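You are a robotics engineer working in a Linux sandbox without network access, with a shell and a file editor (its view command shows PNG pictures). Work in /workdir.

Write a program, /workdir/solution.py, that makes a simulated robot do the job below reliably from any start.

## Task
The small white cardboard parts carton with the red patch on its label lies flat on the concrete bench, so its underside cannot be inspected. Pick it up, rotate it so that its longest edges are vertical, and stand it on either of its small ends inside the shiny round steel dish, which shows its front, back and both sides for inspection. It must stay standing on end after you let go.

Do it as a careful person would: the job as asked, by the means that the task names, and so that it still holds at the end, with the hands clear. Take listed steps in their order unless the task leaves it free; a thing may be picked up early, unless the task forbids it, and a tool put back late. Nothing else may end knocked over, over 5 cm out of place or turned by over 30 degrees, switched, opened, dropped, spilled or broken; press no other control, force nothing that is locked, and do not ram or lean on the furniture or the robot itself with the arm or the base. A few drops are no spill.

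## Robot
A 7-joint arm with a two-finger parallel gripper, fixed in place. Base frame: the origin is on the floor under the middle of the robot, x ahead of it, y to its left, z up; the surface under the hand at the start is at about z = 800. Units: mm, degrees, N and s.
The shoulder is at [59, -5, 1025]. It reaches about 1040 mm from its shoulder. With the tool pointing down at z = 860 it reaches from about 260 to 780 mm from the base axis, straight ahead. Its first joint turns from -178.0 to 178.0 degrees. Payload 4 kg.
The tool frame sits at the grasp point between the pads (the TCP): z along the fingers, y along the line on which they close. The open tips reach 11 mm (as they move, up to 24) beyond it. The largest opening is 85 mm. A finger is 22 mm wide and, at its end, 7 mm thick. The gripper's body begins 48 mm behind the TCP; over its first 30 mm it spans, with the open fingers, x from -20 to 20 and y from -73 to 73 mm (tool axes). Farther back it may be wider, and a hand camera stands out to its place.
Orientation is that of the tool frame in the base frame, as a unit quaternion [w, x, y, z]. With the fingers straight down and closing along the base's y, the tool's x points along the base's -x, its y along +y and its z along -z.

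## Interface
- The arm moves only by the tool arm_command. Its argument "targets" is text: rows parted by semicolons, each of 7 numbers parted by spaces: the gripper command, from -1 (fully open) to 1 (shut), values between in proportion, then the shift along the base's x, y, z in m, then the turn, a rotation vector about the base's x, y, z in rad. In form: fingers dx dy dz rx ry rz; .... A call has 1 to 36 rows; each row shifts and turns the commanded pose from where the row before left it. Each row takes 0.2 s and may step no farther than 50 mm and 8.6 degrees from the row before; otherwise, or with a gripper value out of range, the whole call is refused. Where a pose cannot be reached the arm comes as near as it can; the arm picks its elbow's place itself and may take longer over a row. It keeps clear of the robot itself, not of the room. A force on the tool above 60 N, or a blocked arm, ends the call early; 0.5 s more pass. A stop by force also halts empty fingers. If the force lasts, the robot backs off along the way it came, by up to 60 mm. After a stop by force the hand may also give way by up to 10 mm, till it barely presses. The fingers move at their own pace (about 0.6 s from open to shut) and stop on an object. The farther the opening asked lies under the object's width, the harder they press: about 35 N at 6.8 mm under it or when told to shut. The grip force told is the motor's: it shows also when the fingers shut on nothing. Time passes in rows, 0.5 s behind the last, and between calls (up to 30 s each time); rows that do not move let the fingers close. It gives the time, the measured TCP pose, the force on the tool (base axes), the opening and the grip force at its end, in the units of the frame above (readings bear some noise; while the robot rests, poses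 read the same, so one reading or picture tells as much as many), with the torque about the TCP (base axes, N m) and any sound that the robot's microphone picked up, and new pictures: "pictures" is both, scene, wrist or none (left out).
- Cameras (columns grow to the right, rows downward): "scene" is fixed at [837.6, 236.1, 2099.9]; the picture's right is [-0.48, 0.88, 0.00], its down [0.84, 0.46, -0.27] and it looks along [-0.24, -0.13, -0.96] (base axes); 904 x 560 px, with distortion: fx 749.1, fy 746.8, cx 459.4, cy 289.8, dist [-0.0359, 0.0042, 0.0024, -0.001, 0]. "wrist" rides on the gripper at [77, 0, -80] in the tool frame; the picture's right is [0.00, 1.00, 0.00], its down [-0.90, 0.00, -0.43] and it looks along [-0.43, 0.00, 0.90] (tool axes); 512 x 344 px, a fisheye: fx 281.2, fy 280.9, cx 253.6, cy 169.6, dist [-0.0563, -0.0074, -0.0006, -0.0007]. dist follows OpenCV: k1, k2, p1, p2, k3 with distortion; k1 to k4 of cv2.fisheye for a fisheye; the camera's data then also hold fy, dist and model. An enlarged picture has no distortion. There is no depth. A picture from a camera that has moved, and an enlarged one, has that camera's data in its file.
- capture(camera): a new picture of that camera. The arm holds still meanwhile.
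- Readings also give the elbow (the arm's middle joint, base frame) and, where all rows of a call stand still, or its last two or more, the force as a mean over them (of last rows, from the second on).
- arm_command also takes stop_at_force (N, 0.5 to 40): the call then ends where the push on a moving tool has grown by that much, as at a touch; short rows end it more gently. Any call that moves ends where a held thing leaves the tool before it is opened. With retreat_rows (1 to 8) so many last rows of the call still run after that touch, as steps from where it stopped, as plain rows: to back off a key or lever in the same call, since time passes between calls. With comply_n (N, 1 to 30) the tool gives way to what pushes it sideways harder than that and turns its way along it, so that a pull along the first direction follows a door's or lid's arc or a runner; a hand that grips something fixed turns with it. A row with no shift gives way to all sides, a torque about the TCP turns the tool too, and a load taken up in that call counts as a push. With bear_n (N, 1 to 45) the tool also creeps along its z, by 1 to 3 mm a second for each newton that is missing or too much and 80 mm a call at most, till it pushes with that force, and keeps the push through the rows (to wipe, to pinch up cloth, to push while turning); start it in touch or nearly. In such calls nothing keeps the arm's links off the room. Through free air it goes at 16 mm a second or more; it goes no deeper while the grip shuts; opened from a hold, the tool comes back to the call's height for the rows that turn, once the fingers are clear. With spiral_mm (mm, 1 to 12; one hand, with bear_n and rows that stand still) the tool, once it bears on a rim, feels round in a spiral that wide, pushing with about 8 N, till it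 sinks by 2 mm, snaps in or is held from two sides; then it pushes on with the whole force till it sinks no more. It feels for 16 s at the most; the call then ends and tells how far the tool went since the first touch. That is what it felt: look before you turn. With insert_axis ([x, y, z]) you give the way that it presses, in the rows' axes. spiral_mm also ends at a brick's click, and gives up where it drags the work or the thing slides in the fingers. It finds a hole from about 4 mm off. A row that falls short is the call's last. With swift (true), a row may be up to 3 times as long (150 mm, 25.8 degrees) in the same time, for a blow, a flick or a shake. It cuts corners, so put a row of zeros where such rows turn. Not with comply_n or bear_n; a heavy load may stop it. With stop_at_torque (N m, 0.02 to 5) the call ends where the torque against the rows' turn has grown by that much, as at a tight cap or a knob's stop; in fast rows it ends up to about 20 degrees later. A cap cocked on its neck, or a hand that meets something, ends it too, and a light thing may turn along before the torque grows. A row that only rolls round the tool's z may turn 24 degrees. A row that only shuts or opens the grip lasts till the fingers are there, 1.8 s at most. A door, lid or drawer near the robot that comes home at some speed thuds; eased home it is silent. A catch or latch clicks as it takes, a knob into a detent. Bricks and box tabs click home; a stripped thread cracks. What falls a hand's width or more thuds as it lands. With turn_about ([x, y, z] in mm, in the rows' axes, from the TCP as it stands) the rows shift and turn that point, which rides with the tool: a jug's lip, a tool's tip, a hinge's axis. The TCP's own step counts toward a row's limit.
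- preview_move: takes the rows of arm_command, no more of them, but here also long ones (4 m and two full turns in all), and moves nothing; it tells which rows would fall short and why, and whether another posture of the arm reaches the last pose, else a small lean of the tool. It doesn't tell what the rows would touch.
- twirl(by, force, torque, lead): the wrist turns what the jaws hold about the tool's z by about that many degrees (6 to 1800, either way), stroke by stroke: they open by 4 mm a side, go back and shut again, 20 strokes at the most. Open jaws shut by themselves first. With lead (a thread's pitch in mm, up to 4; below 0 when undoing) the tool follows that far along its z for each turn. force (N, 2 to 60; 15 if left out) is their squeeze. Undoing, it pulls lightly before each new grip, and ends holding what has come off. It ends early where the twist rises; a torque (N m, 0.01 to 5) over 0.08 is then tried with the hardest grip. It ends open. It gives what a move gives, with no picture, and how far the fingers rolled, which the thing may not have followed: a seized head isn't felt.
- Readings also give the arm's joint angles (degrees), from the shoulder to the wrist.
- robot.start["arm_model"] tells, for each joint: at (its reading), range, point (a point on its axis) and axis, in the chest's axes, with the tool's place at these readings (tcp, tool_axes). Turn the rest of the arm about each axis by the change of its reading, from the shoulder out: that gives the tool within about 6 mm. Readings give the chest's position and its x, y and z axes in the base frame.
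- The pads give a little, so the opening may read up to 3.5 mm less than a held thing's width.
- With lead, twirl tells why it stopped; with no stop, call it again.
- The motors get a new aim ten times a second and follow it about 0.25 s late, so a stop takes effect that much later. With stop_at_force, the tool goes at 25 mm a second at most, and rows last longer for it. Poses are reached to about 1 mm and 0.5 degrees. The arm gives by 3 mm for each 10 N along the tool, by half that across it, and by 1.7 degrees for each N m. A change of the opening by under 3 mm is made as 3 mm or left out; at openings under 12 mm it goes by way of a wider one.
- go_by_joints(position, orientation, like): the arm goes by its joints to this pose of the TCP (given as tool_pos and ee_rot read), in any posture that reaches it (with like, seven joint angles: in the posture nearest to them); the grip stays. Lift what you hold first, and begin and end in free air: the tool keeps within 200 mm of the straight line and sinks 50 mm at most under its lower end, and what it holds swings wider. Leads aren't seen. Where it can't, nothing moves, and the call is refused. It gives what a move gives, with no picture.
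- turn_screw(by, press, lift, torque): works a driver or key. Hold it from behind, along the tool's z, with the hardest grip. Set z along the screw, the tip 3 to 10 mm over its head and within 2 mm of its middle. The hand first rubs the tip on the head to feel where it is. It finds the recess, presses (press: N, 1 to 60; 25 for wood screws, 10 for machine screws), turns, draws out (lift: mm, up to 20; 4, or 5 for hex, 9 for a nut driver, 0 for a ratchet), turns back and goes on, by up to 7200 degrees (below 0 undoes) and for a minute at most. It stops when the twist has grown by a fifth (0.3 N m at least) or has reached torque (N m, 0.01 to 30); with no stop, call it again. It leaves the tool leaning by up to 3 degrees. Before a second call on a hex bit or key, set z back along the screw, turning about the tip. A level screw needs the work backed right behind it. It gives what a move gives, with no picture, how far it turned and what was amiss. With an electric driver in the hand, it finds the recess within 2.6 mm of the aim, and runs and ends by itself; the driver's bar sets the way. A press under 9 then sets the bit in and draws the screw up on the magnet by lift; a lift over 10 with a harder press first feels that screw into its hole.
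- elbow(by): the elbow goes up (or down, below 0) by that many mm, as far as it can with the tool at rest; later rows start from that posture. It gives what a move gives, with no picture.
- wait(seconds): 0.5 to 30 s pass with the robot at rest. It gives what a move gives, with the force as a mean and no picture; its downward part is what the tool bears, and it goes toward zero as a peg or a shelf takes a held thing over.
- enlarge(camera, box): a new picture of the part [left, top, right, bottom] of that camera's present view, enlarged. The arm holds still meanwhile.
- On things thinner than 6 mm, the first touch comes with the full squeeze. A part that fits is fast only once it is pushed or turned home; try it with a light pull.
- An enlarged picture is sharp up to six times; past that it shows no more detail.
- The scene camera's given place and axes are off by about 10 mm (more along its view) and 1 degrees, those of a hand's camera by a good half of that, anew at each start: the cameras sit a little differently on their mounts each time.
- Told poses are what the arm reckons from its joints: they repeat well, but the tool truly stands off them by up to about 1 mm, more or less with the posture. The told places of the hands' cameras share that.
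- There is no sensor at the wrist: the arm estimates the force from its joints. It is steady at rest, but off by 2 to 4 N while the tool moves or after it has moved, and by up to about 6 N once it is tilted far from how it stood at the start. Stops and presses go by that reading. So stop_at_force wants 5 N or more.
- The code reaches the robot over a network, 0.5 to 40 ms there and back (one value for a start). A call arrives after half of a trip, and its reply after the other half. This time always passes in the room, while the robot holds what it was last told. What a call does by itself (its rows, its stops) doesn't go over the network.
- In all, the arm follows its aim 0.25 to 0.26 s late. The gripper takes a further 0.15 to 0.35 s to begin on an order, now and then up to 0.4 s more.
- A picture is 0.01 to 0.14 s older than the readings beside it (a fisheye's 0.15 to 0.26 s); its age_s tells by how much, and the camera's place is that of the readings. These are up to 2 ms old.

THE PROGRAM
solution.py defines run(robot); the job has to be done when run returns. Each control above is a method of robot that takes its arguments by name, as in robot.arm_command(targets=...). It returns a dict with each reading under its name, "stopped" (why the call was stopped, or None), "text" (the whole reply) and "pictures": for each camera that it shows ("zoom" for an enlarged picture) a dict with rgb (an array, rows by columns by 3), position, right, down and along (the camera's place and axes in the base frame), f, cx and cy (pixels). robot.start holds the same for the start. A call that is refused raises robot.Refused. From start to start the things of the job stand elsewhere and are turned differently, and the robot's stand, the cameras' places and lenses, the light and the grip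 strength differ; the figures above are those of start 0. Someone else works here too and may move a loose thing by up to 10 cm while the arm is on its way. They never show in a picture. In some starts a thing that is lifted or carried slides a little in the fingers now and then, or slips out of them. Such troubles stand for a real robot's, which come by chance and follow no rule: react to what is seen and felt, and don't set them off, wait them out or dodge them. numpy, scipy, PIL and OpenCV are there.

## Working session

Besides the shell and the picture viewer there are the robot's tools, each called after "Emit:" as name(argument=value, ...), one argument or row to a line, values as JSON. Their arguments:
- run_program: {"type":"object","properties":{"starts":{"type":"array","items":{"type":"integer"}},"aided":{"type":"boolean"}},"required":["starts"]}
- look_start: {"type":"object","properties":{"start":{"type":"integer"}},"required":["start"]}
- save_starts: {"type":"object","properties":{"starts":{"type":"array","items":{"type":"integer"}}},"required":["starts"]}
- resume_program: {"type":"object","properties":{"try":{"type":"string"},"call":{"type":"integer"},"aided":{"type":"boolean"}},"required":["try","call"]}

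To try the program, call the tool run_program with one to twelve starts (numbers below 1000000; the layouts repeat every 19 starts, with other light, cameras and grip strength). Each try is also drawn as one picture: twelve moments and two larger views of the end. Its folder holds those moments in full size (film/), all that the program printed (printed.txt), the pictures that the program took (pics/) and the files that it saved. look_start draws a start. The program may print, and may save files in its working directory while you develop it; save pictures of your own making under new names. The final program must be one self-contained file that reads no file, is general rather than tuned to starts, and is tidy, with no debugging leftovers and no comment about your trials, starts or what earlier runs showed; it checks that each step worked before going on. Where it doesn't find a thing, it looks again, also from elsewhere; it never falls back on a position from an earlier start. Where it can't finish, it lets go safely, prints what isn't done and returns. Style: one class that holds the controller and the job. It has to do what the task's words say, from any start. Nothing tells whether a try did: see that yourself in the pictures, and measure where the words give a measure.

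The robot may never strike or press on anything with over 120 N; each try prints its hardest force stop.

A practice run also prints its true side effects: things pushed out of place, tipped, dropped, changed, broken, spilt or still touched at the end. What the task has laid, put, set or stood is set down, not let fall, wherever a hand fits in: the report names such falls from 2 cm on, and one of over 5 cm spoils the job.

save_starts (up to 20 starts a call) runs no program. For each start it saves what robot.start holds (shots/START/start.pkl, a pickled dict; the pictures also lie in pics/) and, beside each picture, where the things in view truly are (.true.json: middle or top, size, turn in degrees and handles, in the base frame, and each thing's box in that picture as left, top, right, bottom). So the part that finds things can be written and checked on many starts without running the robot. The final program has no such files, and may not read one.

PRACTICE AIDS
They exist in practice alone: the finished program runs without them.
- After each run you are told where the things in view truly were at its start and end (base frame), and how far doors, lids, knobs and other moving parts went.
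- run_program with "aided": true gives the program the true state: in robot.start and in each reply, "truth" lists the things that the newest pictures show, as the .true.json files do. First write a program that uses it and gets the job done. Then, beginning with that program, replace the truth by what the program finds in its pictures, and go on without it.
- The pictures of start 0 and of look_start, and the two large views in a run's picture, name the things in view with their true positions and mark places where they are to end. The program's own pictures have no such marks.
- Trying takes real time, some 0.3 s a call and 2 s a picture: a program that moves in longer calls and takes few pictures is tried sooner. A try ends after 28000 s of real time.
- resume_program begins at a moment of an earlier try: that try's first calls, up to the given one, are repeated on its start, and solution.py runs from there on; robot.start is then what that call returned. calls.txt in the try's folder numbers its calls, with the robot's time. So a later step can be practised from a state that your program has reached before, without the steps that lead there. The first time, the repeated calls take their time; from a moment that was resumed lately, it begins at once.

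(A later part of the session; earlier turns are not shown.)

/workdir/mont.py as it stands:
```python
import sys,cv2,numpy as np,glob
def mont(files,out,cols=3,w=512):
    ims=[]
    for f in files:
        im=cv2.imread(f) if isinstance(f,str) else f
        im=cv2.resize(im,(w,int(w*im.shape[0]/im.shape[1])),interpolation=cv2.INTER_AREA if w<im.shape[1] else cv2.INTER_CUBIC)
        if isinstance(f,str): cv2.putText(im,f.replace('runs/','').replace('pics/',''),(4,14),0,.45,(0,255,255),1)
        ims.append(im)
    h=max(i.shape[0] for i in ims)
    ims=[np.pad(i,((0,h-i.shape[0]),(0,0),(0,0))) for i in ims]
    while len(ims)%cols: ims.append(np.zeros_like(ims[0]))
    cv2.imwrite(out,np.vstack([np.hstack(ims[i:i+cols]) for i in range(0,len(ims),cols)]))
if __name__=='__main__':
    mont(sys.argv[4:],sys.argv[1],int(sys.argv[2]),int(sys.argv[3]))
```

Emit:
run_program(
  starts=[2000,2001,2002,2003,2004,2005,2006,2007,2008,2009,2010,2011],
)

```text
start 2000: the program ran to its end; ended at 107 s after 66 calls; force stops 0; side effects: none; picture: runs/029_start2000/film.png
truly, at the start (base frame, mm): white parts carton middle [680.0, 48.0, 817.0], turned 169.0 degrees; parts dish top [695.0, -325.0, 814.0], turned 125.0 degrees
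truly, at the end (base frame, mm): white parts carton middle [693.0, -324.0, 864.0], turned -66.0 degrees; parts dish top [695.0, -325.0, 814.0], turned 125.0 degrees; steel parts dish middle [695.0, -325.0, 821.0], turned 125.0 degrees
Setback: the carton is not in the fingers.
Setback: the carton does not sit well in the fingers.
Done: the carton stands on end in the dish.

start 2001: the program ran to its end; ended at 52 s after 35 calls; force stops 0; side effects: none; picture: runs/029_start2001/film.png
truly, at the start (base frame, mm): white parts carton middle [545.0, 170.0, 817.0], turned -42.0 degrees; parts dish top [702.0, -170.0, 814.0], turned 85.0 degrees
truly, at the end (base frame, mm): white parts carton middle [699.0, -170.0, 864.0], turned 85.0 degrees; parts dish top [702.0, -170.0, 814.0], turned 85.0 degrees; steel parts dish middle [702.0, -170.0, 821.0], turned 85.0 degrees
Done: the carton stands on end in the dish.

start 2002: the program ran to its end; ended at 55 s after 29 calls; force stops 0; side effects: none; picture: runs/029_start2002/film.png
truly, at the start (base frame, mm): white parts carton middle [573.0, 312.0, 817.0], turned 26.0 degrees; parts dish top [626.0, -32.0, 814.0], turned -78.0 degrees; steel parts dish middle [626.0, -32.0, 821.0], turned -78.0 degrees
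truly, at the end (base frame, mm): white parts carton middle [623.0, -35.0, 864.0], turned -36.0 degrees; parts dish top [626.0, -32.0, 814.0], turned -78.0 degrees; steel parts dish middle [626.0, -32.0, 821.0], turned -78.0 degrees
Done: the carton stands on end in the dish.

start 2003: the program ran to its end; ended at 57 s after 36 calls; force stops 0; side effects: none; picture: runs/029_start2003/film.png
truly, at the start (base frame, mm): white parts carton middle [689.0, 80.0, 817.0], turned -176.0 degrees; parts dish top [748.0, -262.0, 814.0], turned 84.0 degrees
truly, at the end (base frame, mm): white parts carton middle [746.0, -262.0, 864.0], turned -91.0 degrees; parts dish top [748.0, -262.0, 814.0], turned 84.0 degrees; steel parts dish middle [748.0, -262.0, 821.0], turned 84.0 degrees
Done: the carton stands on end in the dish.

start 2004: the program ran to its end; ended at 60 s after 36 calls; force stops 0; side effects: none; picture: runs/029_start2004/film.png
truly, at the start (base frame, mm): white parts carton middle [660.0, 13.0, 817.0], turned 141.0 degrees; parts dish top [641.0, -272.0, 814.0], turned -93.0 degrees
truly, at the end (base frame, mm): white parts carton middle [638.0, -271.0, 864.0], turned 98.0 degrees; parts dish top [641.0, -272.0, 814.0], turned -93.0 degrees; steel parts dish middle [641.0, -272.0, 821.0], turned -93.0 degrees
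Done: the carton stands on end in the dish.

start 2005: the program ran to its end; ended at 56 s after 36 calls; force stops 0; side effects: none; picture: runs/029_start2005/film.png
truly, at the start (base frame, mm): white parts carton middle [662.0, 51.0, 817.0], turned 151.0 degrees; parts dish top [662.0, -313.0, 814.0], turned 20.0 degrees
truly, at the end (base frame, mm): white parts carton middle [659.0, -313.0, 864.0], turned -142.0 degrees; parts dish top [662.0, -313.0, 814.0], turned 20.0 degrees; steel parts dish middle [662.0, -313.0, 821.0], turned 20.0 degrees
Done: the carton stands on end in the dish.

start 2006: the program ran to its end; ended at 40 s after 26 calls; force stops 0; side effects: none; picture: runs/029_start2006/film.png
truly, at the start (base frame, mm): white parts carton middle [648.0, 232.0, 817.0], turned 94.0 degrees; parts dish top [585.0, -136.0, 814.0], turned 70.0 degrees
truly, at the end (base frame, mm): white parts carton middle [584.0, -137.0, 864.0], turned 85.0 degrees; parts dish top [585.0, -136.0, 814.0], turned 70.0 degrees; steel parts dish middle [585.0, -136.0, 821.0], turned 70.0 degrees
Done: the carton stands on end in the dish.

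start 2007: the program ran to its end; ended at 72 s after 40 calls; force stops 0; side effects: none; picture: runs/029_start2007/film.png
truly, at the start (base frame, mm): white parts carton middle [724.0, 136.0, 817.0], turned -57.0 degrees; parts dish top [819.0, -65.0, 814.0], turned -91.0 degrees; steel parts dish middle [819.0, -65.0, 821.0], turned -91.0 degrees
truly, at the end (base frame, mm): white parts carton middle [820.0, -69.0, 864.0], turned -77.0 degrees; parts dish top [819.0, -65.0, 814.0], turned -91.0 degrees; steel parts dish middle [819.0, -65.0, 821.0], turned -91.0 degrees; petrol bottle middle [932.0, 179.0, 843.0], turned 149.0 degrees; scouring pad middle [1120.0, -170.0, 805.0]; paint brush middle [1080.0, -310.0, 808.0], turned 5.0 degrees
Trying another grip: the arm fell 24 mm short (stopped in row 2: the force on the tool changed by as much as was asked; the commanded pose now lies on the row's line, as far along as the tool got).
Done: the carton stands on end in the dish.

start 2008: the program ran to its end; ended at 64 s after 36 calls; force stops 0; side effects: none; picture: runs/029_start2008/film.png
truly, at the start (base frame, mm): white parts carton middle [791.0, 327.0, 817.0], turned -39.0 degrees; parts dish top [704.0, -276.0, 814.0], turned 93.0 degrees
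truly, at the end (base frame, mm): white parts carton middle [699.0, -276.0, 864.0], turned 116.0 degrees; parts dish top [704.0, -276.0, 814.0], turned 93.0 degrees; steel parts dish middle [704.0, -276.0, 821.0], turned 93.0 degrees
Done: the carton stands on end in the dish.

start 2009: the program ran to its end; ended at 56 s after 39 calls; force stops 0; side effects: none; picture: runs/029_start2009/film.png
truly, at the start (base frame, mm): white parts carton middle [580.0, 154.0, 817.0], turned 75.0 degrees; parts dish top [768.0, -181.0, 814.0], turned 170.0 degrees
truly, at the end (base frame, mm): white parts carton middle [765.0, -181.0, 864.0], turned -173.0 degrees; parts dish top [768.0, -181.0, 814.0], turned 170.0 degrees; steel parts dish middle [768.0, -181.0, 821.0], turned 170.0 degrees; paint brush middle [1030.0, -260.0, 808.0], turned 5.0 degrees; scouring pad middle [1070.0, -120.0, 805.0]
Done: the carton stands on end in the dish.

start 2010: the program ran to its end; ended at 41 s after 26 calls; force stops 0; side effects: none; picture: runs/029_start2010/film.png
truly, at the start (base frame, mm): white parts carton middle [461.0, 218.0, 817.0], turned 55.0 degrees; parts dish top [754.0, -233.0, 814.0], turned 31.0 degrees
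truly, at the end (base frame, mm): white parts carton middle [751.0, -233.0, 864.0], turned 40.0 degrees; parts dish top [754.0, -233.0, 814.0], turned 31.0 degrees; steel parts dish middle [754.0, -233.0, 821.0], turned 31.0 degrees; paint brush middle [1030.0, -260.0, 808.0], turned 5.0 degrees
Done: the carton stands on end in the dish.

start 2011: the program ran to its end; ended at 51 s after 26 calls; force stops 0; side effects: none; picture: runs/029_start2011/film.png
truly, at the start (base frame, mm): white parts carton middle [504.0, 266.0, 817.0], turned 163.0 degrees; parts dish top [694.0, 73.0, 814.0], turned 126.0 degrees
truly, at the end (base frame, mm): white parts carton middle [692.0, 72.0, 864.0], turned -26.0 degrees; parts dish top [694.0, 73.0, 814.0], turned 126.0 degrees; steel parts dish middle [694.0, 73.0, 821.0], turned 126.0 degrees; petrol bottle middle [932.0, 229.0, 843.0], turned 149.0 degrees
Done: the carton stands on end in the dish.
```

Emit:
run_program(
  starts=[2012,2013,2014,2015,2016,2017,2018,2019,2020,2021,2022,2023],
)

```text
start 2012: the program ran to its end; ended at 47 s after 26 calls; force stops 0; side effects: none; picture: runs/030_start2012/film.png
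truly, at the start (base frame, mm): white parts carton middle [665.0, 100.0, 817.0], turned -136.0 degrees; parts dish top [677.0, -68.0, 814.0], turned 154.0 degrees; steel parts dish middle [677.0, -68.0, 821.0], turned 154.0 degrees
truly, at the end (base frame, mm): white parts carton middle [672.0, -69.0, 864.0], turned -129.0 degrees; parts dish top [677.0, -68.0, 814.0], turned 154.0 degrees; steel parts dish middle [677.0, -68.0, 821.0], turned 154.0 degrees
Done: the carton stands on end in the dish.

start 2013: the program ran to its end; ended at 75 s after 54 calls; force stops 0; side effects: none; picture: runs/030_start2013/film.png
truly, at the start (base frame, mm): white parts carton middle [623.0, 139.0, 817.0], turned -52.0 degrees; parts dish top [859.0, -33.0, 814.0], turned 102.0 degrees
truly, at the end (base frame, mm): white parts carton middle [856.0, -34.0, 864.0], turned 101.0 degrees; parts dish top [859.0, -33.0, 814.0], turned 102.0 degrees; steel parts dish middle [859.0, -33.0, 821.0], turned 102.0 degrees; petrol bottle middle [932.0, 229.0, 843.0], turned 149.0 degrees; scouring pad middle [1120.0, -120.0, 805.0]; paint brush middle [1080.0, -260.0, 808.0], turned 5.0 degrees
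Setback: the carton is not in the fingers.
Setback: the carton is not in the fingers.
Done: the carton stands on end in the dish.

start 2014: the program ran to its end; ended at 47 s after 26 calls; force stops 0; side effects: none; picture: runs/030_start2014/film.png
truly, at the start (base frame, mm): white parts carton middle [751.0, 336.0, 817.0], turned 81.0 degrees; parts dish top [601.0, -84.0, 814.0], turned 51.0 degrees; steel parts dish middle [601.0, -84.0, 821.0], turned 51.0 degrees
truly, at the end (base frame, mm): white parts carton middle [601.0, -87.0, 864.0], turned 75.0 degrees; parts dish top [601.0, -84.0, 814.0], turned 51.0 degrees; steel parts dish middle [601.0, -84.0, 821.0], turned 51.0 degrees
Done: the carton stands on end in the dish.

start 2015: the program ran to its end; ended at 42 s after 26 calls; force stops 0; side effects: none; picture: runs/030_start2015/film.png
truly, at the start (base frame, mm): white parts carton middle [670.0, 196.0, 817.0], turned -179.0 degrees; parts dish top [740.0, -39.0, 814.0], turned 116.0 degrees; steel parts dish middle [740.0, -39.0, 821.0], turned 116.0 degrees
truly, at the end (base frame, mm): white parts carton middle [737.0, -41.0, 864.0], turned -65.0 degrees; parts dish top [740.0, -39.0, 814.0], turned 116.0 degrees; steel parts dish middle [740.0, -39.0, 821.0], turned 116.0 degrees; petrol bottle middle [882.0, 279.0, 843.0], turned 149.0 degrees; paint brush middle [1030.0, -210.0, 808.0], turned 5.0 degrees; scouring pad middle [1070.0, -70.0, 805.0]
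Done: the carton stands on end in the dish.

start 2016: the program ran to its end; ended at 54 s after 39 calls; force stops 0; side effects: none; picture: runs/030_start2016/film.png
truly, at the start (base frame, mm): white parts carton middle [688.0, 74.0, 817.0], turned -121.0 degrees; parts dish top [702.0, -127.0, 814.0], turned -128.0 degrees; steel parts dish middle [702.0, -127.0, 821.0], turned -128.0 degrees
truly, at the end (base frame, mm): white parts carton middle [700.0, -125.0, 864.0], turned 81.0 degrees; parts dish top [702.0, -127.0, 814.0], turned -128.0 degrees; steel parts dish middle [702.0, -127.0, 821.0], turned -128.0 degrees
Done: the carton stands on end in the dish.

start 2017: the program ran to its end; ended at 40 s after 26 calls; force stops 0; side effects: none; picture: runs/030_start2017/film.png
truly, at the start (base frame, mm): white parts carton middle [660.0, 2.0, 817.0], turned 57.0 degrees; parts dish top [548.0, -335.0, 814.0], turned 8.0 degrees
truly, at the end (base frame, mm): white parts carton middle [546.0, -334.0, 864.0], turned 19.0 degrees; parts dish top [548.0, -335.0, 814.0], turned 8.0 degrees; steel parts dish middle [548.0, -335.0, 821.0], turned 8.0 degrees; paint brush middle [390.0, -530.0, 808.0], turned -85.0 degrees; scouring pad middle [530.0, -570.0, 805.0]; petrol bottle middle [879.0, -382.0, 843.0], turned 59.0 degrees; wire brush middle [650.0, -650.0, 820.0], turned -98.0 degrees
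Done: the carton stands on end in the dish.

start 2018: the program ran to its end; ended at 71 s after 46 calls; force stops 0; side effects: none; picture: runs/030_start2018/film.png
truly, at the start (base frame, mm): white parts carton middle [759.0, 219.0, 817.0], turned 60.0 degrees; parts dish top [893.0, -50.0, 814.0], turned -90.0 degrees
truly, at the end (base frame, mm): white parts carton middle [891.0, -53.0, 864.0], turned -57.0 degrees; parts dish top [893.0, -50.0, 814.0], turned -90.0 degrees; steel parts dish middle [893.0, -50.0, 821.0], turned -90.0 degrees; petrol bottle middle [982.0, 229.0, 843.0], turned 149.0 degrees; scouring pad middle [1170.0, -120.0, 805.0]; paint brush middle [1130.0, -260.0, 808.0], turned 5.0 degrees
Done: the carton stands on end in the dish.

start 2019: the program ran to its end; ended at 49 s after 26 calls; force stops 0; side effects: none; picture: runs/030_start2019/film.png
truly, at the start (base frame, mm): white parts carton middle [680.0, 48.0, 817.0], turned 169.0 degrees; parts dish top [695.0, -325.0, 814.0], turned 125.0 degrees
truly, at the end (base frame, mm): white parts carton middle [692.0, -325.0, 864.0], turned -58.0 degrees; parts dish top [695.0, -325.0, 814.0], turned 125.0 degrees; steel parts dish middle [695.0, -325.0, 821.0], turned 125.0 degrees
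Done: the carton stands on end in the dish.

start 2020: the program ran to its end; ended at 45 s after 26 calls; force stops 0; side effects: none; picture: runs/030_start2020/film.png
truly, at the start (base frame, mm): white parts carton middle [545.0, 170.0, 817.0], turned -42.0 degrees; parts dish top [702.0, -170.0, 814.0], turned 85.0 degrees; steel parts dish middle [702.0, -170.0, 821.0], turned 85.0 degrees
truly, at the end (base frame, mm): white parts carton middle [700.0, -170.0, 864.0], turned 76.0 degrees; parts dish top [702.0, -170.0, 814.0], turned 85.0 degrees; steel parts dish middle [702.0, -170.0, 821.0], turned 85.0 degrees
Done: the carton stands on end in the dish.

start 2021: the program ran to its end; ended at 43 s after 26 calls; force stops 0; side effects: none; picture: runs/030_start2021/film.png
truly, at the start (base frame, mm): white parts carton middle [573.0, 312.0, 817.0], turned 26.0 degrees; parts dish top [626.0, -32.0, 814.0], turned -78.0 degrees; steel parts dish middle [626.0, -32.0, 821.0], turned -78.0 degrees
truly, at the end (base frame, mm): white parts carton middle [626.0, -34.0, 864.0], turned -57.0 degrees; parts dish top [626.0, -32.0, 814.0], turned -78.0 degrees; steel parts dish middle [626.0, -32.0, 821.0], turned -78.0 degrees
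Done: the carton stands on end in the dish.

start 2022: the program ran to its end; ended at 71 s after 34 calls; force stops 0; side effects: none; picture: runs/030_start2022/film.png
truly, at the start (base frame, mm): white parts carton middle [689.0, 80.0, 817.0], turned -176.0 degrees; parts dish top [748.0, -262.0, 814.0], turned 84.0 degrees
truly, at the end (base frame, mm): white parts carton middle [746.0, -262.0, 864.0], turned -91.0 degrees; parts dish top [748.0, -262.0, 814.0], turned 84.0 degrees; steel parts dish middle [748.0, -262.0, 821.0], turned 84.0 degrees
Done: the carton stands on end in the dish.

start 2023: the program ran to its end; ended at 40 s after 26 calls; force stops 0; side effects: none; picture: runs/030_start2023/film.png
truly, at the start (base frame, mm): white parts carton middle [660.0, 13.0, 817.0], turned 141.0 degrees; parts dish top [641.0, -272.0, 814.0], turned -93.0 degrees; steel parts dish middle [641.0, -272.0, 821.0], turned -93.0 degrees
truly, at the end (base frame, mm): white parts carton middle [640.0, -270.0, 864.0], turned 107.0 degrees; parts dish top [641.0, -272.0, 814.0], turned -93.0 degrees; steel parts dish middle [641.0, -272.0, 821.0], turned -93.0 degrees
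Done: the carton stands on end in the dish.
```

```bash
cd /workdir && python mont.py pics/m.png 7 250 $(ls runs/029_start2000/pics/*_wrist.png | tail -n +2) $(ls runs/029_start2007/pics/*_wrist.png | sed -n 2,5p) $(ls runs/030_start2013/pics/*_wrist.png | tail -n +2); cat runs/029_start2000/calls.txt | awk '{printf "%s:%s:%s ", $1,$2,substr($4,1,3)}'
```

```text
1:1.2:arm 2:2.5:arm 3:10.3:go_ 4:11.0:arm 5:12.0:pre 6:13.3:arm 7:14.0:arm 8:14.9:arm 9:18.1:arm 10:18.8:arm 11:20.7:arm 12:22.1:arm 13:23.2:arm 14:24.7:arm 15:25.4:arm 16:26.4:pre 17:27.6:arm 18:28.3:arm 19:29.3:pre 20:30.6:arm 21:31.3:arm 22:32.2:arm 23:35.4:arm 24:36.1:arm 25:37.9:arm 26:39.0:arm 27:39.7:arm 28:39.8:pre 29:45.2:arm 30:46.0:arm 31:47.2:arm 32:56.6:go_ 33:57.4:arm 34:65.1:arm 35:67.8:arm 36:68.9:arm 37:70.6:arm 38:71.3:arm 39:72.5:arm 40:73.2:arm 41:73.9:arm 42:74.9:pre 43:75.6:arm 44:76.3:arm 45:77.5:pre 46:78.8:arm 47:79.5:arm 48:80.4:arm 49:83.5:arm 50:84.2:arm 51:86.1:arm 52:87.2:arm 53:88.0:arm 54:88.1:pre 55:93.3:arm 56:94.0:arm 57:95.1:arm 58:95.8:arm 59:96.7:arm 60:100.5:arm 61:101.6:arm 62:103.5:arm 63:104.2:arm 64:105.1:arm 65:106.3:arm 66:107.0:arm 
```

View /workdir/pics/m.png

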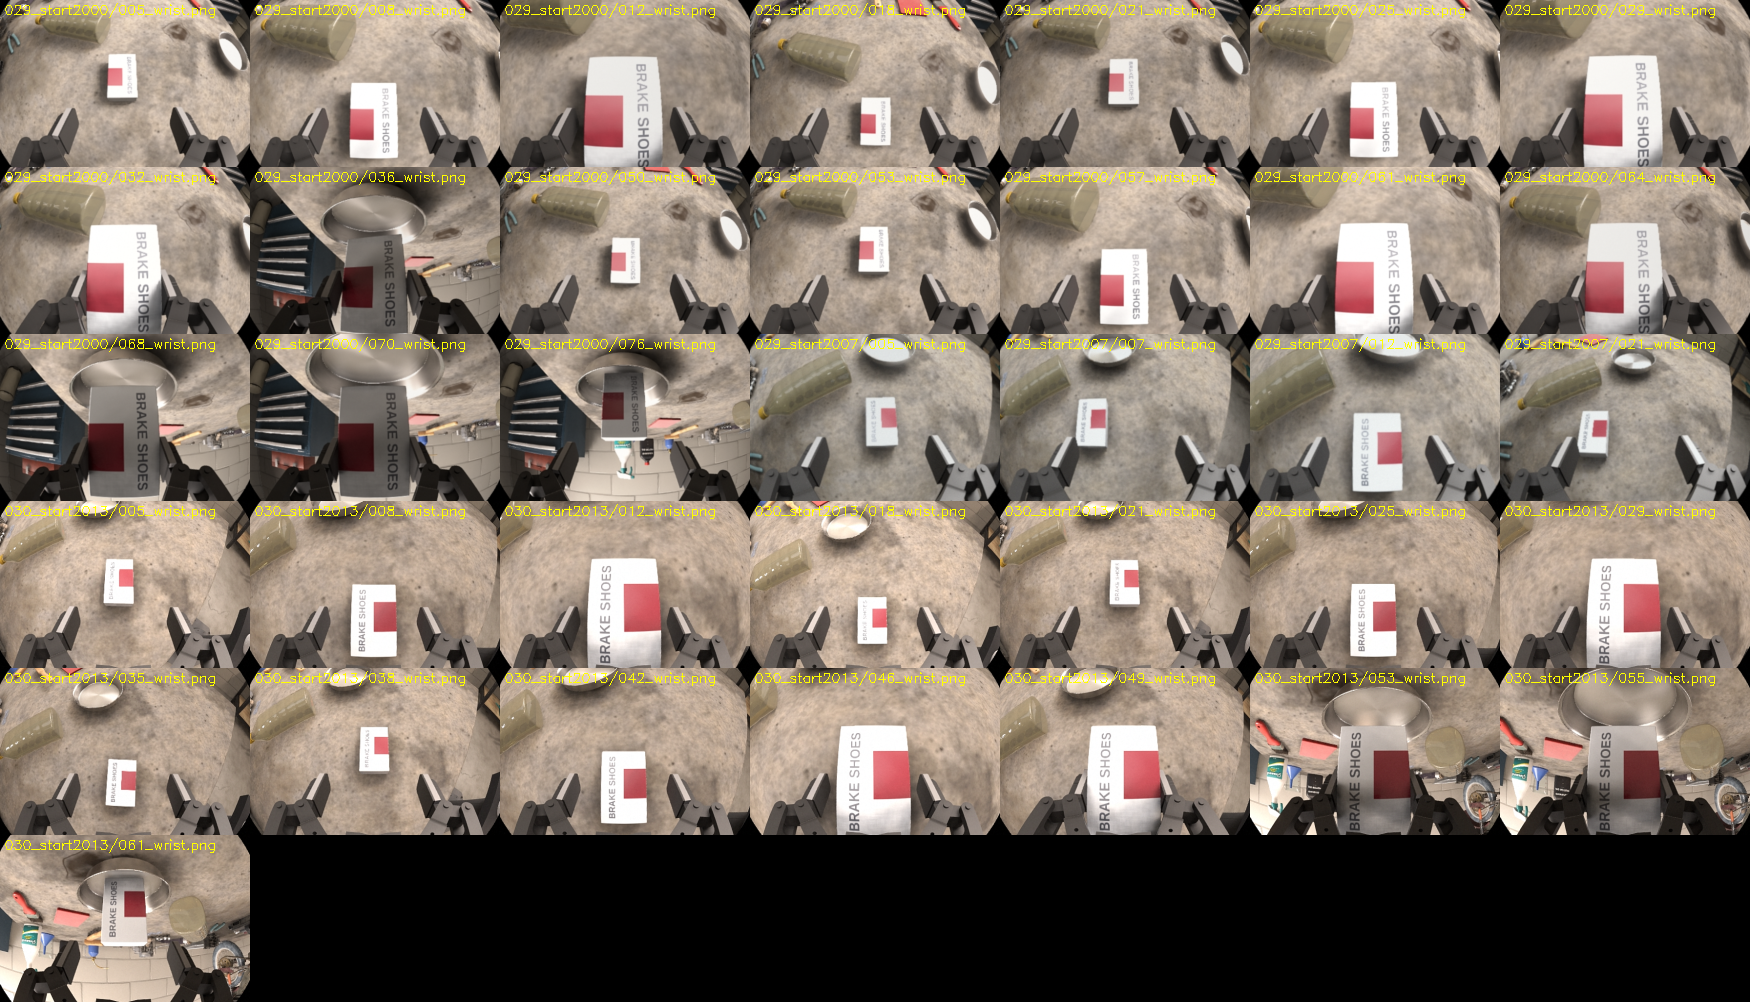

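View /workdir/runs/029_start2000/film.png

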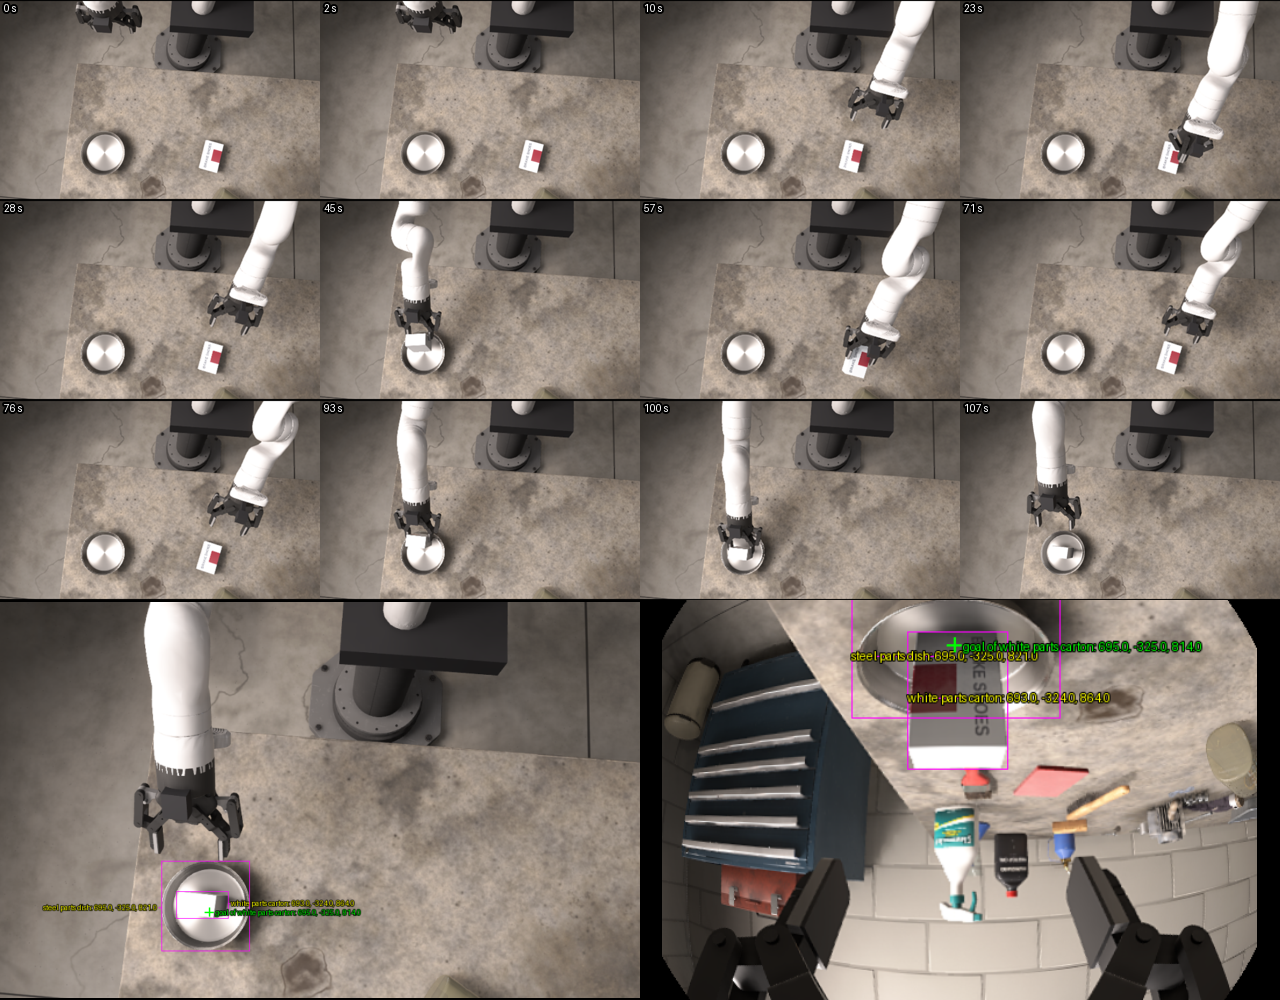

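```bash
cd /workdir && cmp main.py solution.py && cmp solution.py runs/030_start2023/solution.py && echo same && grep -n '^import\|^from\|^class\|^def run' solution.py
```

```text
same
7:import functools
8:import itertools
9:from types import SimpleNamespace
11:import cv2
12:import numpy as np
13:from scipy.spatial.transform import Rotation
521:class CartonJob:
1020:def run(robot):
```

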